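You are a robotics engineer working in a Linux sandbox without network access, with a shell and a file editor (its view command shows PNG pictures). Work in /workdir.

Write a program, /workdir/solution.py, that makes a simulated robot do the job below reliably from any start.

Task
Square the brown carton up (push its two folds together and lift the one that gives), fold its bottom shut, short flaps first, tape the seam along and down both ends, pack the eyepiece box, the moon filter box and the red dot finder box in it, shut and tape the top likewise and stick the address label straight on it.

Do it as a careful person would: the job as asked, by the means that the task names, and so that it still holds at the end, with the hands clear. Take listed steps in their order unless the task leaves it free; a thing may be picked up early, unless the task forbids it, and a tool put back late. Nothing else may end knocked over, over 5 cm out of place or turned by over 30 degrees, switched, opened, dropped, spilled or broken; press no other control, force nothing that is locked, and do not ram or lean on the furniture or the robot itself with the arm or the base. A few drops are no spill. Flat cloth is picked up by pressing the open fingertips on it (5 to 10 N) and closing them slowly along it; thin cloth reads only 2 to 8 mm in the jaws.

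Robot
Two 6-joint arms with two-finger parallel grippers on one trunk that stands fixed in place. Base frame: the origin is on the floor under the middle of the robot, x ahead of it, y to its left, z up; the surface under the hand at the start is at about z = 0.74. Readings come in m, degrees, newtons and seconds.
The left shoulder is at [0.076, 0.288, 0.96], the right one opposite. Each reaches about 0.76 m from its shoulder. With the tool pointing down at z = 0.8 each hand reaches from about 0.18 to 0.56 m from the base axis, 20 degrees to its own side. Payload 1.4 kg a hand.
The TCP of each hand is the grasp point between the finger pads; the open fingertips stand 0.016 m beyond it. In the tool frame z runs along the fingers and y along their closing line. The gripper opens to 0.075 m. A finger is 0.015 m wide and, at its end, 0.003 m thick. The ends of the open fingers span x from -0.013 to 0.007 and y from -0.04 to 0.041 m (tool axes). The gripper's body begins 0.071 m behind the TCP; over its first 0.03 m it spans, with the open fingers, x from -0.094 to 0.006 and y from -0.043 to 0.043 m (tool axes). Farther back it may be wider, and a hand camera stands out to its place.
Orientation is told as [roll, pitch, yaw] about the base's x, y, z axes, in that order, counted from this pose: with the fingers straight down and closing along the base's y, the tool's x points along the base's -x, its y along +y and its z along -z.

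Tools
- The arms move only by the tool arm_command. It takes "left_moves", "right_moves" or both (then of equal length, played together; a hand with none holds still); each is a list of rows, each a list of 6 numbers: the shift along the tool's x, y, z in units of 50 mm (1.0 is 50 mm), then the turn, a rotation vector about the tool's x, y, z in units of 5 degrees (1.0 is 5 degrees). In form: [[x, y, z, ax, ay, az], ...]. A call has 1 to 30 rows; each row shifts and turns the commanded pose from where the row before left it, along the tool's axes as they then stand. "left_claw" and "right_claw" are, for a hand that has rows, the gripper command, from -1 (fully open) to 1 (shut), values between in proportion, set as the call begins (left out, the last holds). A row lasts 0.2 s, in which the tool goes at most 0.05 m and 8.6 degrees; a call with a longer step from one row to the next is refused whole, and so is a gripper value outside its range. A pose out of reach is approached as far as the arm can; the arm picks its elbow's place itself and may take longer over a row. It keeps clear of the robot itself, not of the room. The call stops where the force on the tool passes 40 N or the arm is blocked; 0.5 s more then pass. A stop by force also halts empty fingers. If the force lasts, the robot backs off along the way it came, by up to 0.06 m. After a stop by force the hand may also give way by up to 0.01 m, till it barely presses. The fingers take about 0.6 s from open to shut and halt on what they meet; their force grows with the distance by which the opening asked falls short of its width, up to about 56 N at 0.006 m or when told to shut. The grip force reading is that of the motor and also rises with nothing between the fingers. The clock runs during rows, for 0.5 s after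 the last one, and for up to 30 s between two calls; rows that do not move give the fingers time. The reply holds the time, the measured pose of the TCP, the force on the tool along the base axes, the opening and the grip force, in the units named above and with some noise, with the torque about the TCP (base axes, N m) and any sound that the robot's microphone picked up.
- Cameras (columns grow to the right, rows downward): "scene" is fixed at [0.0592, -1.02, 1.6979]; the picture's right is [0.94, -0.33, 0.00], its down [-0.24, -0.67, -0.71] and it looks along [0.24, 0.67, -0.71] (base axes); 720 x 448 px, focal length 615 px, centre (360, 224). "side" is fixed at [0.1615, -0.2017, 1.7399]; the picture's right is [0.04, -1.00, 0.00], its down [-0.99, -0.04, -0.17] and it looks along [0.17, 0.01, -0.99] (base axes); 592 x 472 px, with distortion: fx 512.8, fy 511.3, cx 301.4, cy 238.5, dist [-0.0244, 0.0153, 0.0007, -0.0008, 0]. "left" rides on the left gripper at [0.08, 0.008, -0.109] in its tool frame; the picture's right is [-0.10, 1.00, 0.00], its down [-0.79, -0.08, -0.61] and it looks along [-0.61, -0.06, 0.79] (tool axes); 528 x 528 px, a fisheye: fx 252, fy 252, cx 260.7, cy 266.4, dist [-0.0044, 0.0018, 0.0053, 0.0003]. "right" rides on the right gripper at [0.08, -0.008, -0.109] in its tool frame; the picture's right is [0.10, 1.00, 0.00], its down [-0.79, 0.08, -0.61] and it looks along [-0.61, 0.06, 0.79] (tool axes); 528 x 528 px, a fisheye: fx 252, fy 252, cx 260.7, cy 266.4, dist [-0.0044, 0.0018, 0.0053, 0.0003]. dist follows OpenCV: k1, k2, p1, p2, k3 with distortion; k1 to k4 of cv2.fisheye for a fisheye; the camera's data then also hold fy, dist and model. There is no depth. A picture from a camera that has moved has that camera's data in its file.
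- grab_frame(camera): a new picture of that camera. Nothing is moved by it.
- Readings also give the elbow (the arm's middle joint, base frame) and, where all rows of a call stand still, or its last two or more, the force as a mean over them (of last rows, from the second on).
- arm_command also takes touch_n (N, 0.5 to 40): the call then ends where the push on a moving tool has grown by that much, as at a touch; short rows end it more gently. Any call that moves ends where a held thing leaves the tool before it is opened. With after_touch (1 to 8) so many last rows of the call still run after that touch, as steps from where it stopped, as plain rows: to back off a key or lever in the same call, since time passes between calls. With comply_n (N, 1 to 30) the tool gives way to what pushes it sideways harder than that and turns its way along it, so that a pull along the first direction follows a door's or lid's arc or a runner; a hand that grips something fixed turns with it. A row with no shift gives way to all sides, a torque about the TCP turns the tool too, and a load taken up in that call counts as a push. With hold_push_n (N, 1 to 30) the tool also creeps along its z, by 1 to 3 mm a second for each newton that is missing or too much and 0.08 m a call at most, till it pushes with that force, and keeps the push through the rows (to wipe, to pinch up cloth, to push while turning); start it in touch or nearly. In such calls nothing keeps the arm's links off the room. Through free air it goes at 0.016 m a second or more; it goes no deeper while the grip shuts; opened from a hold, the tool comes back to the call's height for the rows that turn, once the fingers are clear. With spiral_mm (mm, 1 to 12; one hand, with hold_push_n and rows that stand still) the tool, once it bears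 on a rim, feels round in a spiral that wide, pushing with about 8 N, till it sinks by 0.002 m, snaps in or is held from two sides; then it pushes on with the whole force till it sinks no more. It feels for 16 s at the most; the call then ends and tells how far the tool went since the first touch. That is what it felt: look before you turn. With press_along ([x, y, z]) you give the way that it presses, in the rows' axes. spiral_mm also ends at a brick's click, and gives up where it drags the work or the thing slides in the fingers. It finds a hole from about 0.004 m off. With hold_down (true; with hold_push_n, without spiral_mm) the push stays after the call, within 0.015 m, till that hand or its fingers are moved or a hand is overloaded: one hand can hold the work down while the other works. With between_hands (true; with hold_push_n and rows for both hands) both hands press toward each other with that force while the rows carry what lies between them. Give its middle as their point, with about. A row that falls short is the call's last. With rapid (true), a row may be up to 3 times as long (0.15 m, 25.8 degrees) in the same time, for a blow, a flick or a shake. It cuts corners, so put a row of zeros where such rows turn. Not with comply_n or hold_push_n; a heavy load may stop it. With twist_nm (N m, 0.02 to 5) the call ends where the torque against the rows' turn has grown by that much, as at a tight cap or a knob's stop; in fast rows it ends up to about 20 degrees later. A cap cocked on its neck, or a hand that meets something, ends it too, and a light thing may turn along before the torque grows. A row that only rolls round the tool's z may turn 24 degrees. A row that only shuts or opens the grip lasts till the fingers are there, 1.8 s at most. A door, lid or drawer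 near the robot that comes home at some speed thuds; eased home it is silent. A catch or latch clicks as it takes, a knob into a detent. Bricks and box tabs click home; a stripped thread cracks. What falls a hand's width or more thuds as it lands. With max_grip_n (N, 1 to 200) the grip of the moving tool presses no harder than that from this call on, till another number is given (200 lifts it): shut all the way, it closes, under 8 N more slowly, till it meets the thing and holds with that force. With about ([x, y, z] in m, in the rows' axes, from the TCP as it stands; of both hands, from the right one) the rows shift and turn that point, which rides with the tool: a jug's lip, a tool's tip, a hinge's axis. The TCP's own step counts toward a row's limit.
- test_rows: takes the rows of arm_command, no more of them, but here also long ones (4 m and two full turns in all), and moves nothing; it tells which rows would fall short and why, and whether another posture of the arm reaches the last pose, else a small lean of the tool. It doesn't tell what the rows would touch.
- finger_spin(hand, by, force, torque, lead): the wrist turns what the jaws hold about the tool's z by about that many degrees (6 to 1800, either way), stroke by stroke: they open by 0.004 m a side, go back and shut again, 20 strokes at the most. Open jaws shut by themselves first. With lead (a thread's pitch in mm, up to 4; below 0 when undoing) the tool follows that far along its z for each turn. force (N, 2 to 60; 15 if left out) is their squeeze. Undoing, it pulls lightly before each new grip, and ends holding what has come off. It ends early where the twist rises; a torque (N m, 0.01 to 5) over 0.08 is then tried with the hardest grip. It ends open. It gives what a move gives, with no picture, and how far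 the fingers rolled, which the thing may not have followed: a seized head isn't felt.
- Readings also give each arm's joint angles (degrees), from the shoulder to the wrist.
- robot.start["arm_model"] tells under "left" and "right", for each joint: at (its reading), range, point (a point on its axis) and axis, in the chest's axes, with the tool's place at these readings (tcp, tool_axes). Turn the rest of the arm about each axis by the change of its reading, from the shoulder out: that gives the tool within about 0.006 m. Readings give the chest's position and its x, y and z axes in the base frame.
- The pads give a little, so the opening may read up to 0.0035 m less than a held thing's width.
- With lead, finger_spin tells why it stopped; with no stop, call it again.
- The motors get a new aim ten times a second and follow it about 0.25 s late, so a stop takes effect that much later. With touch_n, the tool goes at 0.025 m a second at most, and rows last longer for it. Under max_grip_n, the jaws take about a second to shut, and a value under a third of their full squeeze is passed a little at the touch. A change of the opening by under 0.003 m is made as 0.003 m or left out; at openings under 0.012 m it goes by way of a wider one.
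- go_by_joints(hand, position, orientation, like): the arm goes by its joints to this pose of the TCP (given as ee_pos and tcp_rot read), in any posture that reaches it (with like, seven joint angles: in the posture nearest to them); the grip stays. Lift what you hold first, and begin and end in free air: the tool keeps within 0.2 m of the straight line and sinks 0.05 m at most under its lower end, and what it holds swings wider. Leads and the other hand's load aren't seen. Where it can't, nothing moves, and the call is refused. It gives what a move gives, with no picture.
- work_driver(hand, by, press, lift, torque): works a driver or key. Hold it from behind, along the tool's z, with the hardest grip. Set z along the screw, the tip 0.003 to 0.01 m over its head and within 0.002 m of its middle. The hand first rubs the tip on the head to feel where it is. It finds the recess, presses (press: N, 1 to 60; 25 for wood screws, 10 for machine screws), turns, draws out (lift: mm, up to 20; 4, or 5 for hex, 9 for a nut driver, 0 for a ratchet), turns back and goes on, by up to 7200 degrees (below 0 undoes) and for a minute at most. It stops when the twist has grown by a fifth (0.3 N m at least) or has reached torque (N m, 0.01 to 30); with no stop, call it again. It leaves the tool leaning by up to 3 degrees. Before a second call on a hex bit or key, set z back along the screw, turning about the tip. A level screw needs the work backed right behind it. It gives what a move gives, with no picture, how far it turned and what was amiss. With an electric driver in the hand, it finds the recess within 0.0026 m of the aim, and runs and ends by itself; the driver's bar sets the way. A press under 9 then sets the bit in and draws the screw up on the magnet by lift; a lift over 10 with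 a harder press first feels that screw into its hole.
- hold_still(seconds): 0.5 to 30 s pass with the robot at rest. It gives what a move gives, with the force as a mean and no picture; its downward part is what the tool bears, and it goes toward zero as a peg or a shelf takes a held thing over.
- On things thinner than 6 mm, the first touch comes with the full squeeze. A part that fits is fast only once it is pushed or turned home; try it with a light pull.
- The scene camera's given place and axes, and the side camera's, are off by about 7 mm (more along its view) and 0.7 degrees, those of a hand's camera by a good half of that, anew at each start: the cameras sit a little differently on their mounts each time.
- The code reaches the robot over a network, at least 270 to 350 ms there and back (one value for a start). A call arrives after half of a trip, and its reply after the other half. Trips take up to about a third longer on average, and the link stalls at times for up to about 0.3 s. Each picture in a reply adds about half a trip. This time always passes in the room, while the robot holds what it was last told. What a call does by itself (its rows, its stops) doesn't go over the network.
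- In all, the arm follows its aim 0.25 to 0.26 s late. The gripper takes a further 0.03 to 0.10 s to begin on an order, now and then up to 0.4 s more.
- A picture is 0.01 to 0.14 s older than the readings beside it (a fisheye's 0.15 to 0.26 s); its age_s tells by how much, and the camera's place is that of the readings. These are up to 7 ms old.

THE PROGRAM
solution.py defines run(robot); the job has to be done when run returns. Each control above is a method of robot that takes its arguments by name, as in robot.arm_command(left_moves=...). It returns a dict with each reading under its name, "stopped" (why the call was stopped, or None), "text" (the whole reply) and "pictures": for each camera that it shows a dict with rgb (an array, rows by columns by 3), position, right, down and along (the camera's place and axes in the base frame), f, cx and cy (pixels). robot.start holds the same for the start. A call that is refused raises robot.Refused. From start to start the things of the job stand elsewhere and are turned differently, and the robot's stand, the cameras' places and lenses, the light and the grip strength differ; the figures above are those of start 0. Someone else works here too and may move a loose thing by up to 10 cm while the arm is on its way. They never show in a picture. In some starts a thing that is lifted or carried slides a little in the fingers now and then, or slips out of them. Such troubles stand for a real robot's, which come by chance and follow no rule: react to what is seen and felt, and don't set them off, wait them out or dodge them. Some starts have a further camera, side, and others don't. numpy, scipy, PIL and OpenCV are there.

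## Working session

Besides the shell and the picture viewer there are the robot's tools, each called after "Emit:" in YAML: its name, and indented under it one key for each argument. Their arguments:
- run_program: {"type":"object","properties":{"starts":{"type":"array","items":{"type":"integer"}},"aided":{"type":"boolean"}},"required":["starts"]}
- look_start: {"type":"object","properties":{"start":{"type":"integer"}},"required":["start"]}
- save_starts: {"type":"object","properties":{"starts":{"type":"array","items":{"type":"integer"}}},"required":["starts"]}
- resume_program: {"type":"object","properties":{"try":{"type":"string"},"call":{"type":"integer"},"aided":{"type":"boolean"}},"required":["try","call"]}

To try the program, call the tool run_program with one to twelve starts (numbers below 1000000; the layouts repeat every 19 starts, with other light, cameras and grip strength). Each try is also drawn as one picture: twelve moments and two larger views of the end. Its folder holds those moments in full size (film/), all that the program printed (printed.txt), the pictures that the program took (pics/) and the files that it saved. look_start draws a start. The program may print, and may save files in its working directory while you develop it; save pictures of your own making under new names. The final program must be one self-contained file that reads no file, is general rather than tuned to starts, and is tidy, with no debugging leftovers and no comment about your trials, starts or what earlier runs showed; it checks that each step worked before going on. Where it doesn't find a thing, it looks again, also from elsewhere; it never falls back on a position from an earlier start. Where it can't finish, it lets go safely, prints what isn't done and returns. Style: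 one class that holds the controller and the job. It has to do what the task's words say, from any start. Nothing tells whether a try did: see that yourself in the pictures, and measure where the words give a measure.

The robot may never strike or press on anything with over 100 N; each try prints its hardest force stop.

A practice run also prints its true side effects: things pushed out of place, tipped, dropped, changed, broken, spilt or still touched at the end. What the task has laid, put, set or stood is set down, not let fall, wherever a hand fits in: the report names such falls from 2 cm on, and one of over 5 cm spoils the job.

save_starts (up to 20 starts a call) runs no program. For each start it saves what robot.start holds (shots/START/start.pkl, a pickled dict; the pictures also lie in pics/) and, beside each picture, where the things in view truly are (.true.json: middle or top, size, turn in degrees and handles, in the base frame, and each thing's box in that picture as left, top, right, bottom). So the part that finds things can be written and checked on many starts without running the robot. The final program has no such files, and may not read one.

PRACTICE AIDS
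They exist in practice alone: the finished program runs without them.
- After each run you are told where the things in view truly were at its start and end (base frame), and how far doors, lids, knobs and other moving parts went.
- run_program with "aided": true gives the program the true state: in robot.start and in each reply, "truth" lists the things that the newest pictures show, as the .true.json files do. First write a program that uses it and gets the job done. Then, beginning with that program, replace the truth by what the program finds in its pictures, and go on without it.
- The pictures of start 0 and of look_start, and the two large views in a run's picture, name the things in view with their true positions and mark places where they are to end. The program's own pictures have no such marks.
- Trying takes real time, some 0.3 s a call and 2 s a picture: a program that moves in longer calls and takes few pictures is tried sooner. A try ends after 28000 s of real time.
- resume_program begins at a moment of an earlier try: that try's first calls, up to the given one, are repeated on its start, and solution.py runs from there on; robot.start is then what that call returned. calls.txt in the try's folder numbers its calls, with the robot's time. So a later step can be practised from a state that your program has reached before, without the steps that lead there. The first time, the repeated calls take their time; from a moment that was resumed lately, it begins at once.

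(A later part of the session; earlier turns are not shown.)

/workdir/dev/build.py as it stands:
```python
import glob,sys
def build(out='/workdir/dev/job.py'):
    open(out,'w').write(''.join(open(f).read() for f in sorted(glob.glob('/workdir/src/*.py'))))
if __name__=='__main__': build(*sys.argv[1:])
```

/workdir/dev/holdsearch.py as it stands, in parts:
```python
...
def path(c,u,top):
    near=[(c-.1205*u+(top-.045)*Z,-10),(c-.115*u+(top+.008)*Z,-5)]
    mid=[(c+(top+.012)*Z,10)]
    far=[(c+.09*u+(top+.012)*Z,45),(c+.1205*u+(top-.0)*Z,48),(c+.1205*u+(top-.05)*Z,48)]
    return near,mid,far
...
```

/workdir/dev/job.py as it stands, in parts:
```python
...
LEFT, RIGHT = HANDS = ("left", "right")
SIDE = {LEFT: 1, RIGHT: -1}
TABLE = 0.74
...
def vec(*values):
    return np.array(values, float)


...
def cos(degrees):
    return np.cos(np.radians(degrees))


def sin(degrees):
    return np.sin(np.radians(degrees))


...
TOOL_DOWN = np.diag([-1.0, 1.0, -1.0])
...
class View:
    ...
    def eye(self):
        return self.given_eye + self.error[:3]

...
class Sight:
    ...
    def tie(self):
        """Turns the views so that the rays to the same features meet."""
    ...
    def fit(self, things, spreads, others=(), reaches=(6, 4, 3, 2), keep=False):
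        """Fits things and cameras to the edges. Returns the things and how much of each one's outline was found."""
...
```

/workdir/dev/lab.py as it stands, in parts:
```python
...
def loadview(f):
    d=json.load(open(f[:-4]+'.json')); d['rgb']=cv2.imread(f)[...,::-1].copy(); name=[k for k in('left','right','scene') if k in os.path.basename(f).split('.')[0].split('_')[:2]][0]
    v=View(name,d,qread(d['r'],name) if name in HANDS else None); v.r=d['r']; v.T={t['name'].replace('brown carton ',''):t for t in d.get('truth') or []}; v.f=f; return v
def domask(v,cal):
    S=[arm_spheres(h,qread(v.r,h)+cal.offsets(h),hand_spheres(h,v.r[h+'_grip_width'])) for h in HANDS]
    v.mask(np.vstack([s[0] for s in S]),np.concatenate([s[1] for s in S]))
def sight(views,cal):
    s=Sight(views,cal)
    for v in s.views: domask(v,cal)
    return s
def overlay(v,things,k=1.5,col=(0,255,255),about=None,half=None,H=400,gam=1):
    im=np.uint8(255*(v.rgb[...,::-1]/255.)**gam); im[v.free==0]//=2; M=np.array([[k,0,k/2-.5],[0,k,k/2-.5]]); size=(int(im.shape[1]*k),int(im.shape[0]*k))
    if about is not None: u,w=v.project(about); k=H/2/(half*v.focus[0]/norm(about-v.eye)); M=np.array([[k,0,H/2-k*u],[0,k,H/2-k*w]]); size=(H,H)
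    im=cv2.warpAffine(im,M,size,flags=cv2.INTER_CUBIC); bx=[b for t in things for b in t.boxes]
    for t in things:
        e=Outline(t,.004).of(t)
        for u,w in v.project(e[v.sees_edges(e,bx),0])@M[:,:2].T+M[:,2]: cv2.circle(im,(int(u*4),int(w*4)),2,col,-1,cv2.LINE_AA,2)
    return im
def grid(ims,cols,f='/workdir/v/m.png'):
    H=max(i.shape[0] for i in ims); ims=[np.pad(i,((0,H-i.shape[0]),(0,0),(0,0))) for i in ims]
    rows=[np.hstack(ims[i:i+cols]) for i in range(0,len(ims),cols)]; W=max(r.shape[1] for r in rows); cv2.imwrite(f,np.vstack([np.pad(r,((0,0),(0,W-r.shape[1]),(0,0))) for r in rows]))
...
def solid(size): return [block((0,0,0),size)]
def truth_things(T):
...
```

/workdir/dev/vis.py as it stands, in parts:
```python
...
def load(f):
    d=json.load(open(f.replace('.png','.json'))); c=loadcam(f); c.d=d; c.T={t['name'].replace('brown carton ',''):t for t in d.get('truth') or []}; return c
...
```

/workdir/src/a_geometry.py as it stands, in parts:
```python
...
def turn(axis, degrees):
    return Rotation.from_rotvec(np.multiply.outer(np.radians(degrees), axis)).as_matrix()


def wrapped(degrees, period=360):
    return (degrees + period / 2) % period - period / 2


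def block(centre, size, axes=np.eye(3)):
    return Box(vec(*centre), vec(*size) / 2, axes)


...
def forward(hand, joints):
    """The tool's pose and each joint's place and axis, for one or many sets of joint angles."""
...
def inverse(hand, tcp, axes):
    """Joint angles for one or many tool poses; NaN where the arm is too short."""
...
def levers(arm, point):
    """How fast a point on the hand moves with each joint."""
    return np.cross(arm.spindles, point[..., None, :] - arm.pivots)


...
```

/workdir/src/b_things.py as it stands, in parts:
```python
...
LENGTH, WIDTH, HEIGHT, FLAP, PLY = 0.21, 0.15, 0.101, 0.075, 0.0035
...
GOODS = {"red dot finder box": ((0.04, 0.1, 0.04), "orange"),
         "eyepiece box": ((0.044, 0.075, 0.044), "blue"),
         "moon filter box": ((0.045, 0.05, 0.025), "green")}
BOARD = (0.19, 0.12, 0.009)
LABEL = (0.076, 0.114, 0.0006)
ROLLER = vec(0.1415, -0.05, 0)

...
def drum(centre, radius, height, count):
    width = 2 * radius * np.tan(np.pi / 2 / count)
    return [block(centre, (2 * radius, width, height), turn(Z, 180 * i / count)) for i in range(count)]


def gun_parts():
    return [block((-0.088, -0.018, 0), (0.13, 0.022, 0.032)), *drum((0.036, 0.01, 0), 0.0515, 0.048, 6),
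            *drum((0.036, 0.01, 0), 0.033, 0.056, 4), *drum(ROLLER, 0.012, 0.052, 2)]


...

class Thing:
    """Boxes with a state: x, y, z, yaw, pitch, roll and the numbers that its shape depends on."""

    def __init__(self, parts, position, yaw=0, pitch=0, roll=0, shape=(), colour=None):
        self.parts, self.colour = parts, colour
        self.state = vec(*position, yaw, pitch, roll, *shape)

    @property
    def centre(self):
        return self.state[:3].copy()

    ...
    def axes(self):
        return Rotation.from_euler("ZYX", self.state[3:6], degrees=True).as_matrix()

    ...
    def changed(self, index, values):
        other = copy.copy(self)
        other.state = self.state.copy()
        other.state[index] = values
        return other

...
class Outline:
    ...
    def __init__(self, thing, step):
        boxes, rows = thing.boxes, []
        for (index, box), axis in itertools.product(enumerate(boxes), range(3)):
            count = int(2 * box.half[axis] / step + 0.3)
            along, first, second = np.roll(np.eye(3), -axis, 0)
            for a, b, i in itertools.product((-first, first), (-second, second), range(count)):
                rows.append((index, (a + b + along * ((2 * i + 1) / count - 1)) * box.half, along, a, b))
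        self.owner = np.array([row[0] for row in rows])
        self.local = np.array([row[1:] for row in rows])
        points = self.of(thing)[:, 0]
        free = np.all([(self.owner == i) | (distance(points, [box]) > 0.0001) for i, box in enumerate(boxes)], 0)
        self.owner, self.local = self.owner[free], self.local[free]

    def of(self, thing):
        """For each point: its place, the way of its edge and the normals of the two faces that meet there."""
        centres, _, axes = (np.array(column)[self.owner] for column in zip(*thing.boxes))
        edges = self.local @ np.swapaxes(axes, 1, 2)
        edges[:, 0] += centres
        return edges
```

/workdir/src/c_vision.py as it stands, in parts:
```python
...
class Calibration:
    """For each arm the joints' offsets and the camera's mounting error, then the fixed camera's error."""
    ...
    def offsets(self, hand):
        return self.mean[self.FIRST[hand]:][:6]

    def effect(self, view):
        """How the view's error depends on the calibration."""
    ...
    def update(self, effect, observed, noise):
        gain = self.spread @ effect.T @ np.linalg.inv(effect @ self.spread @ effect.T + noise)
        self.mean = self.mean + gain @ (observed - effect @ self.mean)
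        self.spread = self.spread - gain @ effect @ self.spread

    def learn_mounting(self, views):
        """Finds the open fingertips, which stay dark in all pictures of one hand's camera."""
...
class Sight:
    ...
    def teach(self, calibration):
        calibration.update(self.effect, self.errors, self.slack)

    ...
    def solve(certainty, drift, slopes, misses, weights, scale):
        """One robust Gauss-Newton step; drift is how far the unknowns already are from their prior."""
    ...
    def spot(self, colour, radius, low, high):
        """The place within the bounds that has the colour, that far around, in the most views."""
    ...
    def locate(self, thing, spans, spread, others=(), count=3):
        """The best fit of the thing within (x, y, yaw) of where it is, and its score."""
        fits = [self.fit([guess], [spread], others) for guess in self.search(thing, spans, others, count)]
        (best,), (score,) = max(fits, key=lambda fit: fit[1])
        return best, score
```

View /workdir/v/m.png

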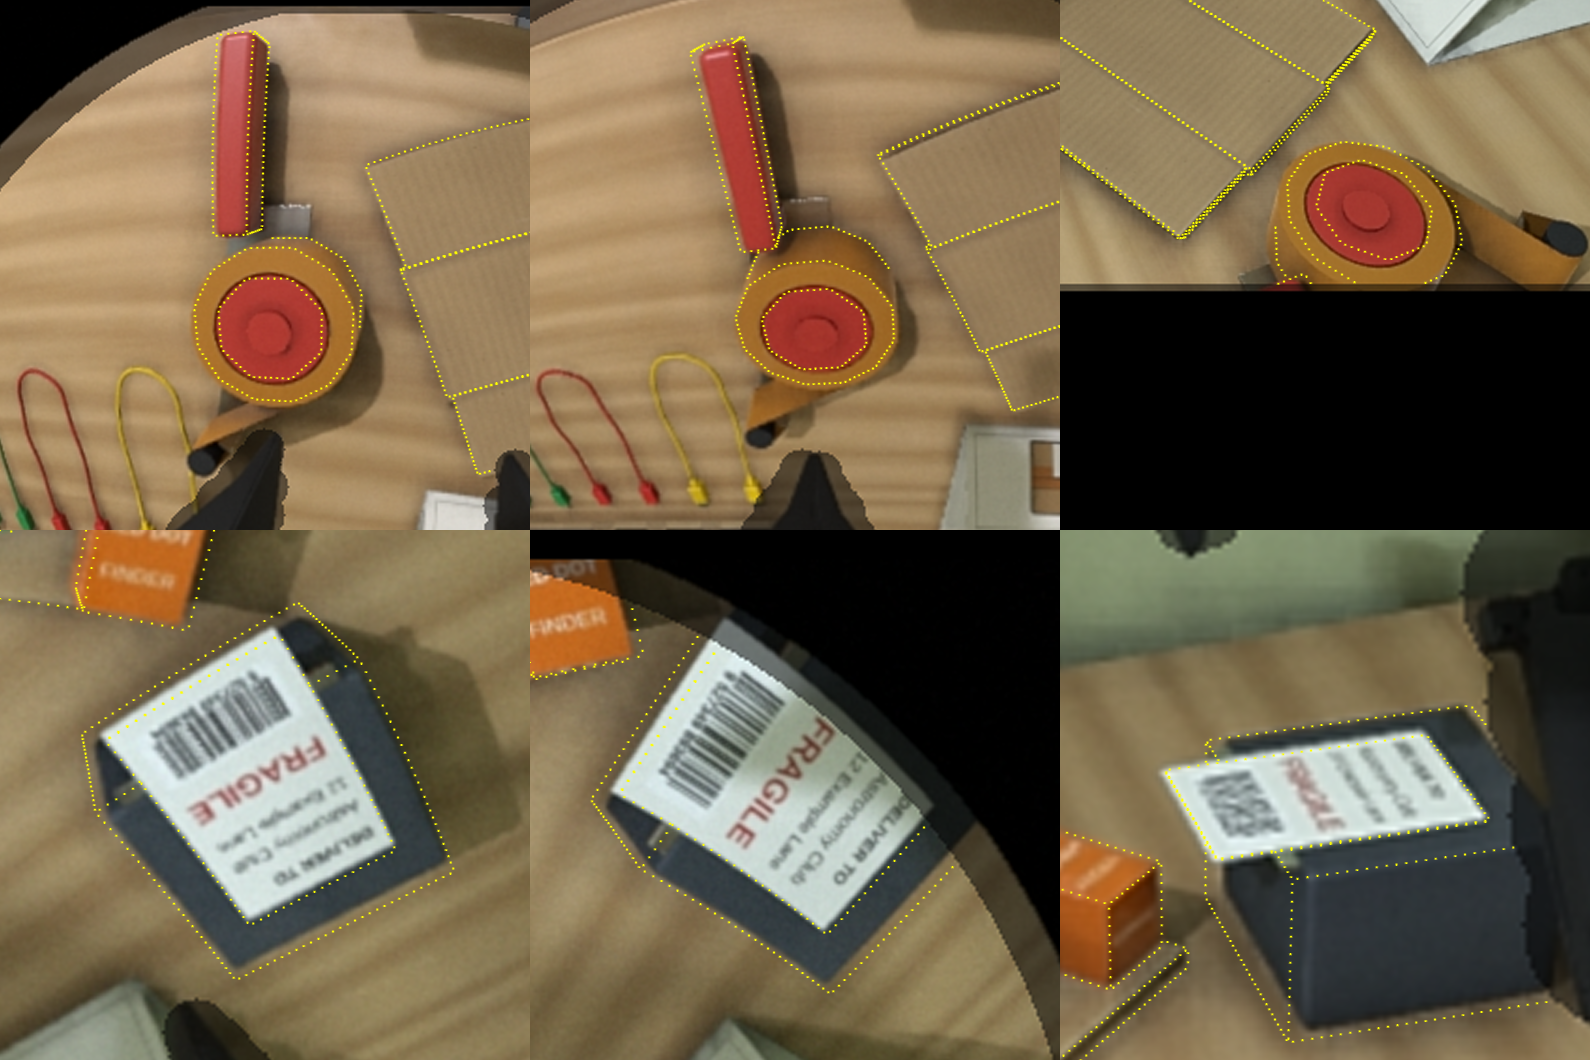

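```bash
cd /workdir; cat > /tmp/a.py <<'E'
import sys; sys.path.insert(0,'/workdir/dev')
from lab import *
np.set_printoptions(precision=1)
def gun(hx,hy,hl,hw,hh,rx,ry,R,H,r,h): return [block((hx,hy,0),(hl,hw,hh)),*drum((rx,ry,0),R,H,6),*drum((rx,ry,0),r,h,5)]
def roller(r): return drum((0,0,0),r,.05,2)+[]
def feed(ly,lw,ll,fy,fw,fl,fh): return [block((0,ly,0),(lw,ll,.0006)),block((0,fy,-.075+fh/2),(fw,fl,fh))]
def sign(w,h,t): return [block((h/2*sin(t),0,h/2*cos(t)),(.002,w,h),turn(Y,t))]
for st in map(int,sys.argv[1:]):
    run=f'runs/048_start{st}'; vs=[loadview(f) for f in sorted(glob.glob(run+'/my/*.png'))]; T={}
    for v in vs: T.update(v.T)
    vs=[v for v in vs if v.name!='scene' or '028' in v.f]; cal=Calibration()
    for h in HANDS: cal.learn_mounting([v for v in vs if v.name==h and v.r[h+'_grip_width']>.07])
    s=sight(vs,cal); s.tie(); th=truth_things(T); L=[th[k] for k in th if k not in('gun','feeder')]
    L,sc=s.fit(L,[[.0005,.0005,0,.3]]*len(L),keep=True,reaches=(8,6,4,3,2,2)); s.teach(cal); s=sight(vs,cal) if 0 else s
    for v in s.views: domask(v,cal)
    g=Thing(gun,th['gun'].centre,th['gun'].yaw,shape=[-.088,-.018,.13,.022,.032,.036,.01,.0515,.048,.035,.056]); (g,),(a,)=s.fit([g],[[0,0,0,.4,0,0]+[.003]*11]); print(st,'gun',g.state[6:]*1000,round(a,2))
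    f=Thing(feed,th['feeder'].centre,th['feeder'].yaw,shape=[0,.076,.114,.029,.112,.11,.073]); (f,),(a,)=s.fit([f],[[0,0,0,.4,0,0]+[.004]*7]); print(st,'feed',f.state[6:]*1000,round(a,2))
    c=Thing(sign,(.65,-.15,TABLE),0,shape=[.46,.292,31],colour='white'); c,a=s.locate(c,(.15,.2,0),[.01,.01,0,2,0,0,.01,.01,2]); (c,),(a,)=s.fit([c],[[.01,.01,0,2,0,0,.01,.01,2]]); print(st,'sign',c.state*1000,round(a,2))
    t=Thing(table_parts,(.25,0,TABLE)); t,a=s.locate(t,(.15,0,0),[.01,0,0,1]); print(st,'table',t.state*1000,round(a,2))
    V={os.path.basename(v.f)[:3]:v for v in s.views}
    grid([overlay(V[k],L+[g,f,c,t],1) for k in('003','008','028')]+[overlay(V[k],[f],about=f.centre,half=.11,H=530) for k in('007','013','028')],3,f'/workdir/v/m{st}.png')
E
(python /tmp/a.py 4 7 2 > /tmp/b1.txt &  python /tmp/a.py 18 9 15 > /tmp/b2.txt; wait); sort -k2,2 /tmp/b1.txt /tmp/b2.txt
```

```text
15 feed [ -4.7  76.  114.   28.7 112.  110.   66.6] 0.76
18 feed [ -2.6  76.  114.   28.9 112.  110.   67.6] 0.74
2 feed [ -3.1  76.  114.   18.6 112.  110.   72.7] 0.64
4 feed [ -3.2  76.  114.   30.5 112.  110.   66.7] 0.74
7 feed [ -2.1  76.  114.   32.5 112.  110.   67.5] 0.78
9 feed [ -1.9  76.  114.   30.6 112.  110.   70.6] 0.75
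15 gun [-90.5 -15.7 130.   22.   32.   31.5  13.5  51.5  48.   35.   56. ] 0.68
18 gun [-87.8 -17.5 130.   22.   32.   36.8  12.4  51.5  48.   35.   56. ] 0.66
2 gun [-86.4 -15.6 130.   22.   32.   37.   16.4  51.5  48.   35.   56. ] 0.63
4 gun [-90.5 -17.4 130.   22.   32.   33.   11.1  51.5  48.   35.   56. ] 0.67
7 gun [-90.3 -17.1 130.   22.   32.   33.4  13.   51.5  48.   35.   56. ] 0.66
9 gun [-91.9 -14.8 130.   22.   32.   31.5  14.2  51.5  48.   35.   56. ] 0.67
15 sign [  544.2  -219.1   740.    842.      0.      0.    460.    299.3 30202.7] 0.77
18 sign [  588.4  -158.8   740.  -2596.1     0.      0.    460.    298.7 30289.3] 0.7
2 sign [  598.7   -98.2   740.    875.3     0.      0.    460.    294.7 31281.9] 0.43
4 sign [  640.5  -159.3   740.   -263.5     0.      0.    460.    297.4 30252.2] 0.67
7 sign [  749.2  -193.9   740.    903.      0.      0.    460.    298.  29968.6] 0.72
9 sign [  636.8  -249.2   740.  -1184.4     0.      0.    460.    307.3 29773.3] 0.8
15 table [155.4   0.  740.   34.7   0.    0. ] 0.35
18 table [210.7   0.  740.    8.4   0.    0. ] 0.47
2 table [ 206.4    0.   740.  1065.4    0.     0. ] 0.35
4 table [258.7   0.  740.   92.9   0.    0. ] 0.55
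7 table [ 359.1    0.   740.  -172.2    0.     0. ] 0.46
9 table [ 260.1    0.   740.  -304.4    0.     0. ] 0.41
```

View /workdir/v/m9.png

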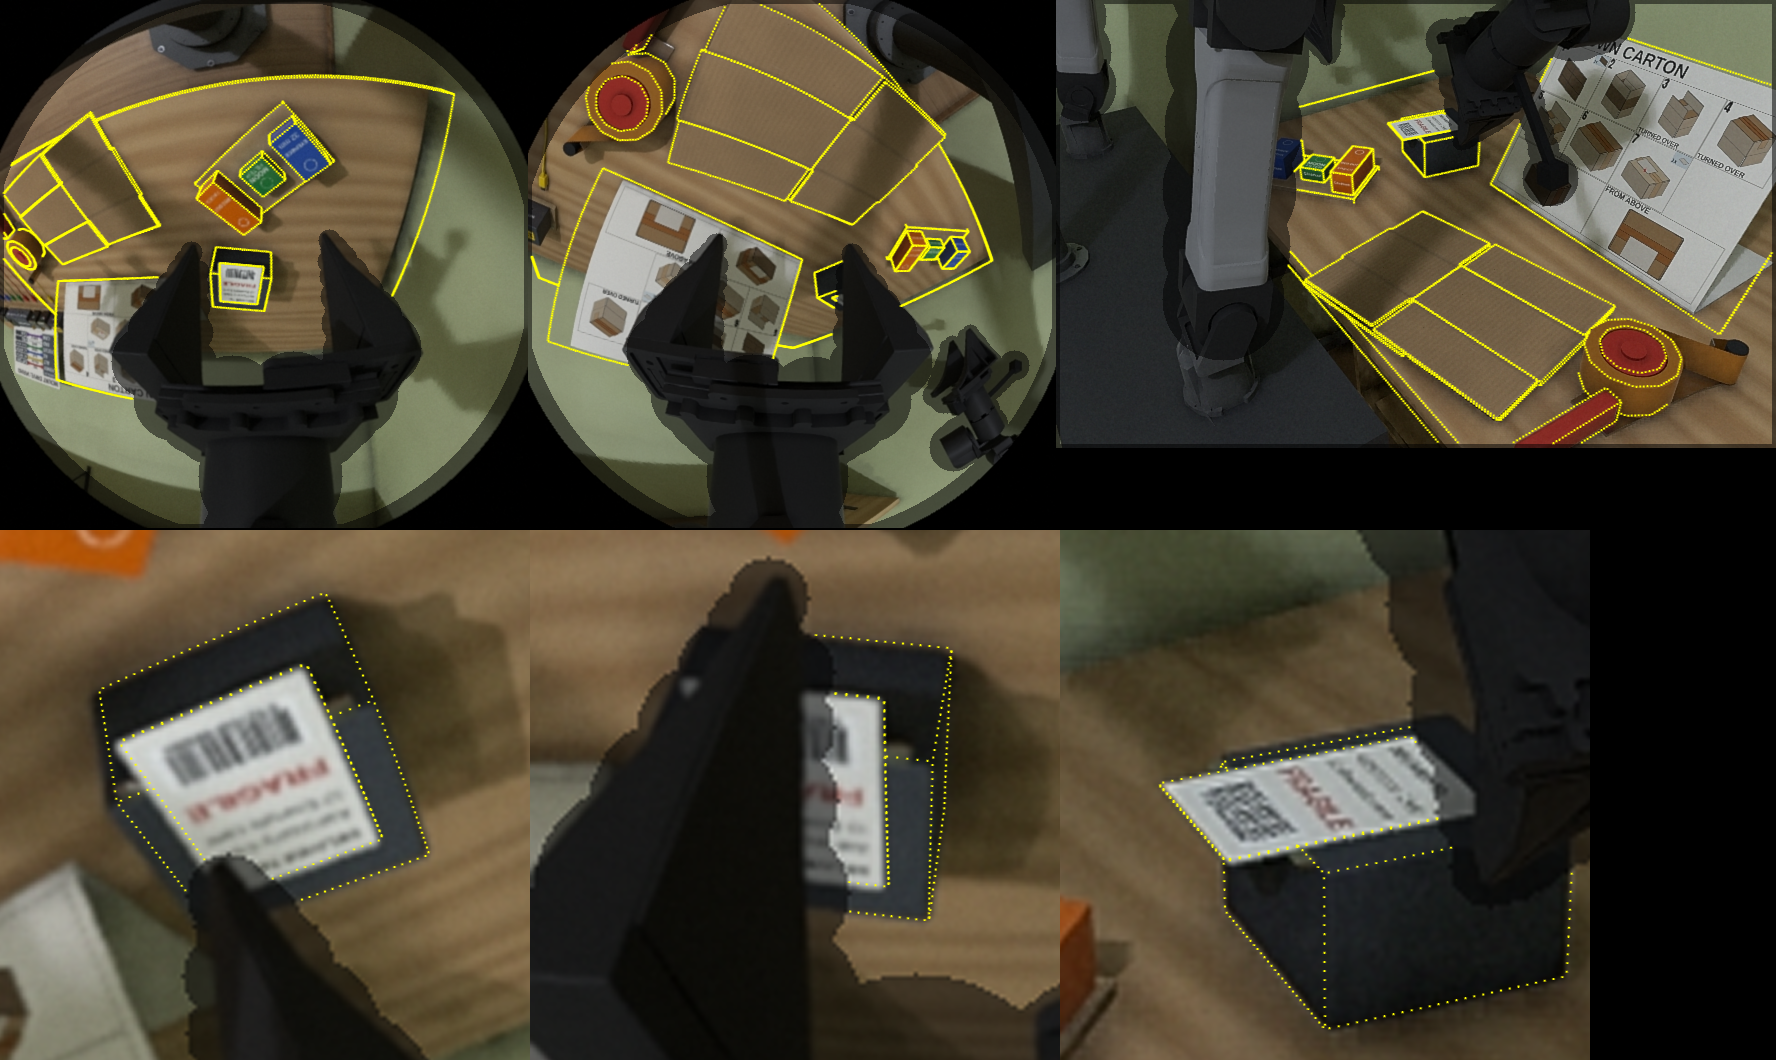

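```bash
cd /workdir; python - <<'E'
import re
f='src/b_things.py'; s=open(f).read()
s=s.replace("rows.append((index, (a + b + along * ((2 * i + 1) / count - 1)) * box.half, along, a, b))","rows.append((index, a + b + along * ((2 * i + 1) / count - 1), along, a, b))")
s=s.replace("""        centres, _, axes = (np.array(column)[self.owner] for column in zip(*thing.boxes))
        edges = self.local @ np.swapaxes(axes, 1, 2)
        edges[:, 0] += centres
        return edges""","""        centres, halves, axes = (np.array(column)[self.owner] for column in zip(*thing.boxes))
        edges = self.local.copy()
        edges[:, 0] *= halves
        edges = edges @ np.swapaxes(axes, 1, 2)
        edges[:, 0] += centres
        return edges""")
open(f,'w').write(s)
E
python dev/build.py; sed -i 's/shape=\[.46,.292,31\]/shape=[.41,.298,30]/; s/0,.076,.114,.029,.112,.11,.073/-.001,.076,.114,.029,.112,.11,.07/' /tmp/a.py; (python /tmp/a.py 4 7 2 > /tmp/b1.txt &  python /tmp/a.py 18 9 15 > /tmp/b2.txt; wait); sort -k2,2 /tmp/b1.txt /tmp/b2.txt | grep -v table
```

```text
15 feed [ -4.2  78.3 115.6  26.4 117.9 107.9  71.9] 0.89
18 feed [ -1.8  78.  115.8  28.8 118.7 107.6  71.3] 0.88
2 feed [  2.7  77.  125.1  17.6 116.7 107.6  69.5] 0.76
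4 feed [ -2.6  77.7 116.2  28.5 119.1 108.2  71.7] 0.85
7 feed [ -1.   78.5 117.   29.7 117.7 107.   72.4] 0.9
9 feed [ -0.8  79.  117.   29.1 117.9 105.7  73.1] 0.88
15 gun [-90.2 -14.5 130.6  19.4  29.7  31.4  11.7  53.1  46.3  35.7  53.7] 0.78
18 gun [-87.8 -16.1 130.   19.1  30.2  37.4  10.6  53.4  46.6  35.6  54.3] 0.74
2 gun [-86.3 -15.9 128.   23.6  29.5  37.6  15.9  52.6  46.6  36.8  50.5] 0.69
4 gun [-89.6 -15.8 127.3  19.1  30.4  34.   10.4  52.7  45.5  35.4  52. ] 0.76
7 gun [-89.6 -15.3 127.6  18.4  30.3  34.   11.8  52.5  47.5  37.5  50.7] 0.76
9 gun [-90.9 -13.5 127.   18.5  29.1  32.6  13.3  52.7  46.4  35.6  52. ] 0.76
15 sign [  545.1  -200.4   740.    880.8     0.      0.    422.4   296.9 30104.1] 0.9
18 sign [  590.4  -134.5   740.  -2602.8     0.      0.    411.2   295.2 29746.6] 0.73
2 sign [  595.6  -122.1   740.   2029.8     0.      0.    411.3   300.8 30686.4] 0.63
4 sign [  641.7  -143.1   740.    100.2     0.      0.    414.1   295.3 29720.9] 0.77
7 sign [  749.9  -174.    740.    924.3     0.      0.    420.4   301.8 29879.1] 0.88
9 sign [  641.6  -228.4   740.  -1066.4     0.      0.    417.5   294.1 28985.5] 0.86
```

```bash
cd /workdir; python - <<'E'
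f='src/b_things.py'; s=open(f).read()
a=s.index('def gun_parts'); b=s.index('class Thing')
s=s[:a]+'''def solid(*size):
    return [block((0, 0, 0), size)]


def gun_parts():
    return [block((-0.088, -0.017, 0), (0.128, 0.02, 0.03)), *drum(REEL, 0.052, 0.047, 6),
            *drum(REEL, 0.035, 0.053, 5), block(ROLLER, (0.022, 0.022, 0.052))]


def feeder_parts():
    return [block((0, 0, 0), LABEL), block((0, 0.029, -0.039), (0.117, 0.107, 0.072))]


def sign_parts():
    return [block((0.074, 0, 0.128), (0.002, 0.418, 0.296), turn(Y, 30))]


def table_parts():
    return [block((0.5, -0.4, -0.02), (1.0, 1.6, 0.04))]


'''+s[b:]
s=s.replace("ROLLER = vec(0.1415, -0.05, 0)","REEL, ROLLER = vec(0.036, 0.01, 0), vec(0.1415, -0.05, 0)")
open(f,'w').write(s)
E
python dev/build.py; sed -i '/^import functools/d; /^def solid/d; s/Thing(functools.partial(solid,GOODS\[k\]\[0\]),T\[k\]\[.centre.\],T\[k\]\[.yaw.\],/Thing(solid,T[k]["centre"],T[k]["yaw"],shape=GOODS[k][0],/; s/Thing(functools.partial(solid,BOARD),T\[.goods board.\]\[.centre.\],T\[.goods board.\]\[.yaw.\])/Thing(solid,T["goods board"]["centre"],T["goods board"]["yaw"],shape=BOARD)/' dev/lab.py
cat > /tmp/a.py <<'E'
import sys; sys.path.insert(0,'/workdir/dev')
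from lab import *
np.set_printoptions(precision=1)
SP=[.01,.01,0,5]
def find_all(s):
    o={}
    for k,(size,col) in GOODS.items():
        z=TABLE+BOARD[2]+size[2]/2; p=s.spot(col,.02,(.15,-.3,z),(.65,.5,z)); o[k]=s.locate(Thing(solid,p,0,shape=size,colour=col),(.016,.016,90),SP,count=2)
    g=[t for t,_ in o.values()]; bx=[b for t in g for b in t.boxes]
    o['board']=s.locate(Thing(solid,(*g[2].centre[:2],TABLE+BOARD[2]/2),g[0].yaw,shape=BOARD),(.016,.016,10),SP,bx,count=1)
    p=s.spot('red',.03,(.15,-.7,.795),(.7,-.2,.795)); o['gun']=s.locate(Thing(gun_parts,p-REEL-.026*Z,0,colour='red'),(.04,.04,30),SP,count=2)
    o['feeder']=s.locate(Thing(feeder_parts,(.55,.18,.815),-90,colour='white'),(.15,.18,45),SP,count=2)
    o['sign']=s.locate(Thing(sign_parts,(.65,-.15,TABLE),0,colour='white'),(.15,.2,0),[.01,.01,0,2],count=1)
    bx=[b for t,_ in o.values() for b in t.boxes]
    o['carton']=s.locate(Thing(carton_parts,(.4,-.2,TABLE+PLY+.0026),-80,0,90,[2]+[0]*8),(.15,.15,30),SP,bx)
    return o
for st in map(int,sys.argv[1:]):
    run=f'runs/048_start{st}'; vs=[loadview(f) for f in sorted(glob.glob(run+'/my/*.png'))]; T={}
    for v in vs: T.update(v.T)
    vs=[v for v in vs if (v.name!='scene' and int(os.path.basename(v.f)[:3]) in(3,4,7,8,13,14,23,24,26,27)) or '028' in v.f]; cal=Calibration(); t0=time.time()
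    for h in HANDS: cal.learn_mounting([v for v in vs if v.name==h and v.r[h+'_grip_width']>.07])
    cal0=copy.deepcopy(cal); s=sight(vs,cal); s.tie(); t1=time.time(); s0=copy.copy(s); th=truth_things(T)
    o=find_all(s); t2=time.time(); names=list(o)
    L,sc=s.fit([o[k][0] for k in names],[SP]*len(o),keep=True,reaches=(8,6,4,3,2,2)); s.teach(cal); t3=time.time()
    print('start',st,np.array([t1-t0,t2-t1,t3-t2]),'scores',(np.array([o[k][1] for k in o])*100).astype(int),(np.array(sc)*100).astype(int))
    est=dict(zip(names,L)); s2=copy.copy(s); s2.certainty=s0.certainty*.3
    L2,sc2=s2.fit([th[k].changed(slice(0),[]) if k in th else est[k] for k in names],[[.0005,.0005,0,.3] if k in th else SP for k in names],keep=True,reaches=(8,6,4,3,2,2)); s2.teach(cal0); tr=dict(zip(names,L2)); print('   truthfit',(np.array(sc2)*100).astype(int))
    for h in HANDS: print('  ',h,np.degrees(cal.offsets(h)),np.degrees(cal0.offsets(h)),cal.mean[cal.FIRST[h]+6:][:3]*1000)
    e=[]
    for k,h in(('eyepiece box',LEFT),('feeder',LEFT),('carton',LEFT),('carton',RIGHT),('gun',RIGHT)):
        R=turn(Z,np.degrees(np.arctan2(est[k].centre[1]-.3*SIDE[h],est[k].centre[0])))@turn(Y,-35)@TOOL_DOWN; a=forward(h,inverse(h,est[k].centre,R)-cal.offsets(h)+cal0.offsets(h))
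        e.append(f'{k[:3]}{h[0]} abs{(est[k].centre-tr[k].centre)[:2]*1000} rel{(a.tcp-tr[k].centre)*1000} {wrapped(est[k].yaw-tr[k].yaw,180):.1f}')
    print('   '+'\n   '.join(e))
    grid([overlay(v,L,1) for v in s.views[:6]],3,f'/workdir/v/m{st}.png')
E
(python /tmp/a.py 4 7 2 > /tmp/b1.txt &  python /tmp/a.py 18 9 15 > /tmp/b2.txt; wait); cat /tmp/b1.txt /tmp/b2.txt
```

```text
start 4 [ 1.4 10.4  1.7] scores [84 82 63 68 72 88 87 61] [81 84 72 63 70 85 84 64]
   truthfit [82 84 72 67 70 85 85 64]
   left [ 0.3 -0.   0.1  0.6  0.8  2.2] [ 0.1  0.7 -1.2  1.   1.   1.8] [-0.5  1.7  3.2]
   right [ 0.8  0.1  0.3 -0.   1.  -2.9] [ 0.4  0.7 -0.5  0.1  0.8 -3. ] [ 2.6 -1.5 -4. ]
   eyel abs[-6.4 -0.8] rel[-1.2  1.6 -0.1] -0.2
   feel abs[-6.6  0.6] rel[-2.   2.  -0.3] 0.4
   carl abs[-3.6  1.4] rel[-0.2  1.8 -1.1] 0.3
   carr abs[-3.6  1.4] rel[ 0.   0.3 -0.8] 0.3
   gunr abs[-3.1  2.1] rel[-0.9 -1.  -0.6] 0.3
start 7 [ 1.2 11.   1.8] scores [80 80 54 59 21 88 92 61] [80 83 56 59 18 84 84 62]
   truthfit [80 82 70 60 68 84 82 63]
   left [-0.2 -0.1 -0.4  1.2  0.3  4.5] [-0.3  0.6 -1.3  1.3  0.2  4.4] [ 2.9 -0.5 -0.4]
   right [-0.5 -0.3  0.4  0.1 -2.3 -1.7] [-0.8  0.6 -0.9  0.5 -2.2 -1.9] [-1.6 -0.8  1.4]
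   eyel abs[-4.6  0.9] rel[-0.3  1.1 -0.3] 0.6
   feel abs[-5.2  1.5] rel[-2.3  1.1 -0.8] -0.2
   carl abs[-4.4  2.1] rel[nan nan nan] 0.0
   carr abs[-4.4  2.1] rel[ 0.4  0.7 -1.7] 0.0
   gunr abs[-139.2   20.4] rel[-136.    16.    -1.1] 12.9
start 2 [ 2.  15.6  3.3] scores [76 83 71 69 63 84 48 58] [73 81 71 74 60 81 46 57]
   truthfit [27 33 39 55 39 47 67 54]
   left [-0.8  0.9 -0.4  4.3  0.2 -2.2] [-0.8  2.5 -1.9  3.9 -0.2 -2.5] [ 0.2  2.2 -5.3]
   right [ 1.  -0.5  0.7 -0.8 -0.9 -1.7] [ 0.5 -0.5  1.8 -2.5 -1.1 -2.1] [-0.7 -5.6 -3.4]
   eyel abs[-16.9   7.3] rel[-10.2   4.1  -2.8] 2.0
   feel abs[-20.5   8.4] rel[-13.6   7.2  -3.7] 1.6
   carl abs[-9.5  6.4] rel[-6.6  1.5 -5.3] 1.1
   carr abs[-9.5  6.4] rel[-9.9  2.6 -1. ] 1.1
   gunr abs[-1.9  9.8] rel[-4.8  7.8 -1.4] 1.1
start 18 [1.5 9.8 2. ] scores [79 83 73 78 68 85 81 61] [79 80 78 76 62 83 85 60]
   truthfit [66 69 70 78 61 74 83 61]
   left [-0.9  0.9 -0.1  2.4 -0.8  0.6] [-0.7  1.9 -1.6  2.7 -0.7  0.3] [-3.4  4.3 -1.3]
   right [ 1.6 -0.8  0.6 -1.1  2.   1.6] [ 0.9 -0.7  0.1 -0.8  2.   1.8] [ 2.7  0.7 -8.1]
   eyel abs[-8.6  1.6] rel[-2.4 -3.6  1.2] 1.2
   feel abs[-11.    4.8] rel[-4.5  2.   0.3] 1.1
   carl abs[-3.1  4. ] rel[-2.7 -0.7 -1.5] 0.9
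   carr abs[-3.1  4. ] rel[0.7 1.1 0.6] 0.9
   gunr abs[2.1 7.3] rel[2.2 1.9 0.9] 1.5
start 9 [1.2 9.8 2.4] scores [84 83 73 66 69 86 87 56] [81 81 75 67 68 83 86 60]
   truthfit [80 81 76 67 66 82 85 61]
   left [-0.1 -0.5  0.5 -0.4 -1.8 -1.1] [-0.5 -0.3  0.  -0.2 -1.9 -1. ] [1.7 1.8 0.8]
   right [-1.2  0.4 -0.1  1.7 -2.   4.8] [-1.5  1.9 -1.8  1.9 -2.   3.7] [ 1.8  0.9 -2.6]
   eyel abs[-1.1 -1.2] rel[1.2 0.3 0.3] 0.2
   feel abs[-2.9 -3.2] rel[-0.6  0.   0.3] -0.4
   carl abs[-9.5  0.1] rel[-5.6  1.7  0.1] -2.0
   carr abs[-9.5  0.1] rel[-2.6 -0.9 -3. ] -2.0
   gunr abs[-10.1   1.6] rel[-5.6 -3.7 -3.2] -0.3
start 15 [ 1.1 14.5  4.3] scores [81 84 70 79 70 87 87 62] [82 83 80 78 68 85 86 62]
   truthfit [81 81 76 56 61 84 86 57]
   left [ 0.6 -0.   0.2  1.   1.2  1.7] [ 0.1  0.9 -0.8  0.9  1.2  1.5] [-3.   0.6  3.3]
   right [-0.6  0.3 -0.   2.5 -1.4 -1. ] [-0.6  1.9 -2.1  2.7 -1.6 -1.4] [ 4.1 -0.  -2.6]
   eyel abs[-8.4 -0.5] rel[-3.  -2.7 -1.4] 0.5
   feel abs[-7.2 -1.2] rel[-1.3  0.5 -1.4] -0.5
   carl abs[-12.7   1.9] rel[-6.9  1.4 -3.4] -0.9
   carr abs[-12.7   1.9] rel[-3.4  4.2 -1.3] -0.9
   gunr abs[-11.8   1.9] rel[-4.5 -3.7 -1.6] -0.3
```

```bash
cd /workdir; cat > /tmp/d.py <<'E'
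import sys; sys.path.insert(0,'/workdir/dev')
from lab import *
np.set_printoptions(precision=1)
SP=[.01,.01,0,5]
for st in map(int,sys.argv[1:]):
    run=f'runs/048_start{st}'; vs=[loadview(f) for f in sorted(glob.glob(run+'/my/*.png'))]; T={}
    for v in vs: T.update(v.T)
    vs=[v for v in vs if v.name!='scene' or '028' in v.f]; cal=Calibration()
    for h in HANDS: cal.learn_mounting([v for v in vs if v.name==h and v.r[h+'_grip_width']>.07])
    s=sight(vs,cal); s.slack*=9; s.certainty=np.linalg.inv(s.effect@cal.spread@s.effect.T*2+s.slack); s.tie(); th=truth_things(T); names=list(th)
    L=[]
    for k in names:
        t=th[k]; t.colour={'gun':'red','feeder':'white'}.get(k,t.colour); L.append(s.locate(t,(.024,.024,3),SP,[b for j in names if j!=k for b in th[j].boxes])[0])
    s1=copy.copy(s); L,sc=s1.fit(L,[SP]*len(L),keep=True,reaches=(8,6,4,3,2,2)); e0=s.errors.copy()
    for f in(.25,.5,.75,1,1):
        M=[a.changed(slice(4),a.state[:4]+f*np.r_[(th[k].centre-a.centre),wrapped(th[k].yaw-a.yaw,180)]) for a,k in zip(L,names)]
        s1.certainty=s.certainty; M,sc=s1.fit(M,[[.0004,.0004,0,.25]]*len(L),keep=True,reaches=(5,4,3,2))
    print(st,(np.array(sc)*100).astype(int))
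    pickle.dump((cal,[(v.name,v.joints,v.given_eye,cal.effect(v),v.error) for v in s1.views],s1.certainty),open(f'/tmp/pv{st}.pkl','wb'))
E
(python /tmp/d.py 4 7 2 > /tmp/b1.txt &  python /tmp/d.py 18 9 15 > /tmp/b2.txt; wait); cat /tmp/b1.txt /tmp/b2.txt
cat > /tmp/e.py <<'E'
import sys; sys.path.insert(0,'/workdir/dev')
from lab import *
np.set_printoptions(precision=2)
D=[pickle.load(open(f'/tmp/pv{st}.pkl','rb')) for st in(4,7,2,18,9,15)]
def grav(h,q):
    a=forward(h,q); com=a.pivots[4]+.07*a.axes[:,2]; t=-levers(a,com)[:,2]*10
    t[:3]+=-levers(a,(a.pivots[2]+a.pivots[3])/2)[:3,2]*10; t[1]+=-levers(a,(a.pivots[1]+a.pivots[2])/2)[1,2]*15; t[5]=-levers(a,com+.01*a.axes[:,0])[5,2]*10; return t
N=np.r_[[.0012]*3,[.003]*3]
def run(feats,name):
    G=None; rows=[]
    for cal,V,_ in D:
        V=[v for v in V if v[0]!='scene']; A=np.vstack([v[3] for v in V]); e=np.concatenate([v[4] for v in V])-A@cal.mean
        F=np.vstack([feats(v) for v in V]); K=A@cal.spread@A.T+np.diag(np.tile(N,len(V))**2); rows.append((F,e,np.linalg.inv(K),A,cal))
    H=sum(F.T@Ki@F for F,e,Ki,A,c in rows)+1e-6*np.eye(F.shape[1]); b=np.linalg.solve(H,sum(F.T@Ki@e for F,e,Ki,A,c in rows))
    chi=sum((e-F@b)@Ki@(e-F@b) for F,e,Ki,A,c in rows); th=np.array([c.spread@A.T@Ki@(e-F@b) for F,e,Ki,A,c in rows]); res=np.concatenate([e-F@b-A@t for (F,e,Ki,A,c),t in zip(rows,th)]).reshape(-1,6)
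    J=np.degrees(np.vstack([th[:,:6],th[:,12:18]]))
    print(name,'chi',round(chi),'b',np.degrees(b),'+-',np.degrees(np.sqrt(np.diag(np.linalg.inv(H)))),'\n   res',res[:,:3].std(0)*1000,np.degrees(res[:,3:].std(0)),'joint mean',J.mean(0),'sd',J.std(0)); return J
Jq=lambda v:v[3][:,:6] if v[0]==LEFT else v[3][:,12:18]
run(lambda v:np.zeros((6,1)),'none')
run(lambda v:Jq(v),'const')
J=run(lambda v:Jq(v)[:,1:]*grav(v[0],v[1])[1:],'flex'); print(J)
run(lambda v:Jq(v)[:,1:]*np.tanh(grav(v[0],v[1])[1:]/.1),'lash')
print([grav(v[0],v[1]).round(1) for v in D[0][1] if v[0]==LEFT])
E
python /tmp/e.py
```

```text
4 [82 84 72 65 70 84 64]
7 [80 83 71 59 68 84 63]
2 [77 84 72 75 64 81 59]
18 [82 82 78 80 66 85 61]
9 [81 83 77 69 68 81 61]
15 [82 84 80 78 69 85 65]
none chi 1285 b [0.] +- [57295.78] 
   res [1.64 1.88 1.49] [0.2  0.13 0.22] joint mean [-0.46  0.91 -1.04  0.99 -0.32  0.04] sd [0.62 1.51 1.61 1.93 1.37 2.44]
const chi 1230 b [-0.48  1.   -1.18  1.1  -0.32  0.05] +- [0.2  0.24 0.24 0.35 0.38 0.87] 
   res [1.65 1.88 1.5 ] [0.2  0.13 0.22] joint mean [-0.  0. -0.  0. -0.  0.] sd [0.62 1.51 1.61 1.93 1.37 2.44]
flex chi 1236 b [-0.01 -0.2   0.71  0.39 -0.97] +- [0.01 0.06 0.12 0.12 1.14] 
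   res [1.6  1.87 1.56] [0.19 0.12 0.22] joint mean [-0.47  1.03 -0.36  0.95 -0.38 -0.01] sd [0.62 1.51 1.6  1.9  1.37 2.43]
[[-0.02  1.01 -0.54  0.82  0.98  1.72]
 [-0.41  0.84 -0.75  1.3   0.21  4.31]
 [-0.84  4.03 -3.68  4.91  0.08 -3.33]
 [-1.07  2.79 -1.83  2.96 -0.94 -0.42]
 [-0.67 -0.19  0.75 -0.36 -2.05 -1.14]
 [-0.12  1.27 -0.54  0.94  1.05  1.39]
 [ 0.4   0.37  0.75 -0.3   0.81 -2.93]
 [-0.82  0.57  0.23  0.03 -2.19 -1.9 ]
 [-0.74 -1.52  2.78 -2.36 -1.   -1.92]
 [ 0.75 -1.01  1.13 -1.13  2.04  1.74]
 [-1.6   1.85 -0.84  1.7  -1.97  3.76]
 [-0.52  2.35 -1.82  2.85 -1.57 -1.36]]
lash chi 1215 b [ 1.05 -1.26  0.18  0.13 -0.04] +- [0.24 0.24 0.05 0.03 0.12] 
   res [1.63 1.86 1.53] [0.19 0.12 0.22] joint mean [-0.47  0.   -0.    1.05 -0.35  0.03] sd [0.62 1.51 1.61 1.92 1.37 2.43]
[array([-0. ,  4.6,  4. ,  0.2, -0. ,  0. ]), array([-0. ,  5.8,  4.2,  0.5,  0.1,  0. ]), array([-0. ,  5.4,  4.2,  0.5,  0.2, -0. ]), array([-0. ,  7.4,  3.8,  0. ,  0. , -0. ]), array([-0. ,  3.2,  4.3,  0.5, -0. , -0. ]), array([-0. ,  6.8,  4.1,  0.3,  0.2, -0. ]), array([-0. ,  6.8,  4. ,  0.3, -0.3,  0. ]), array([-0. ,  5.6,  4.3,  0.5,  0.4,  0. ]), array([-0. ,  4.5,  4. ,  0.2, -0. , -0. ])]
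```

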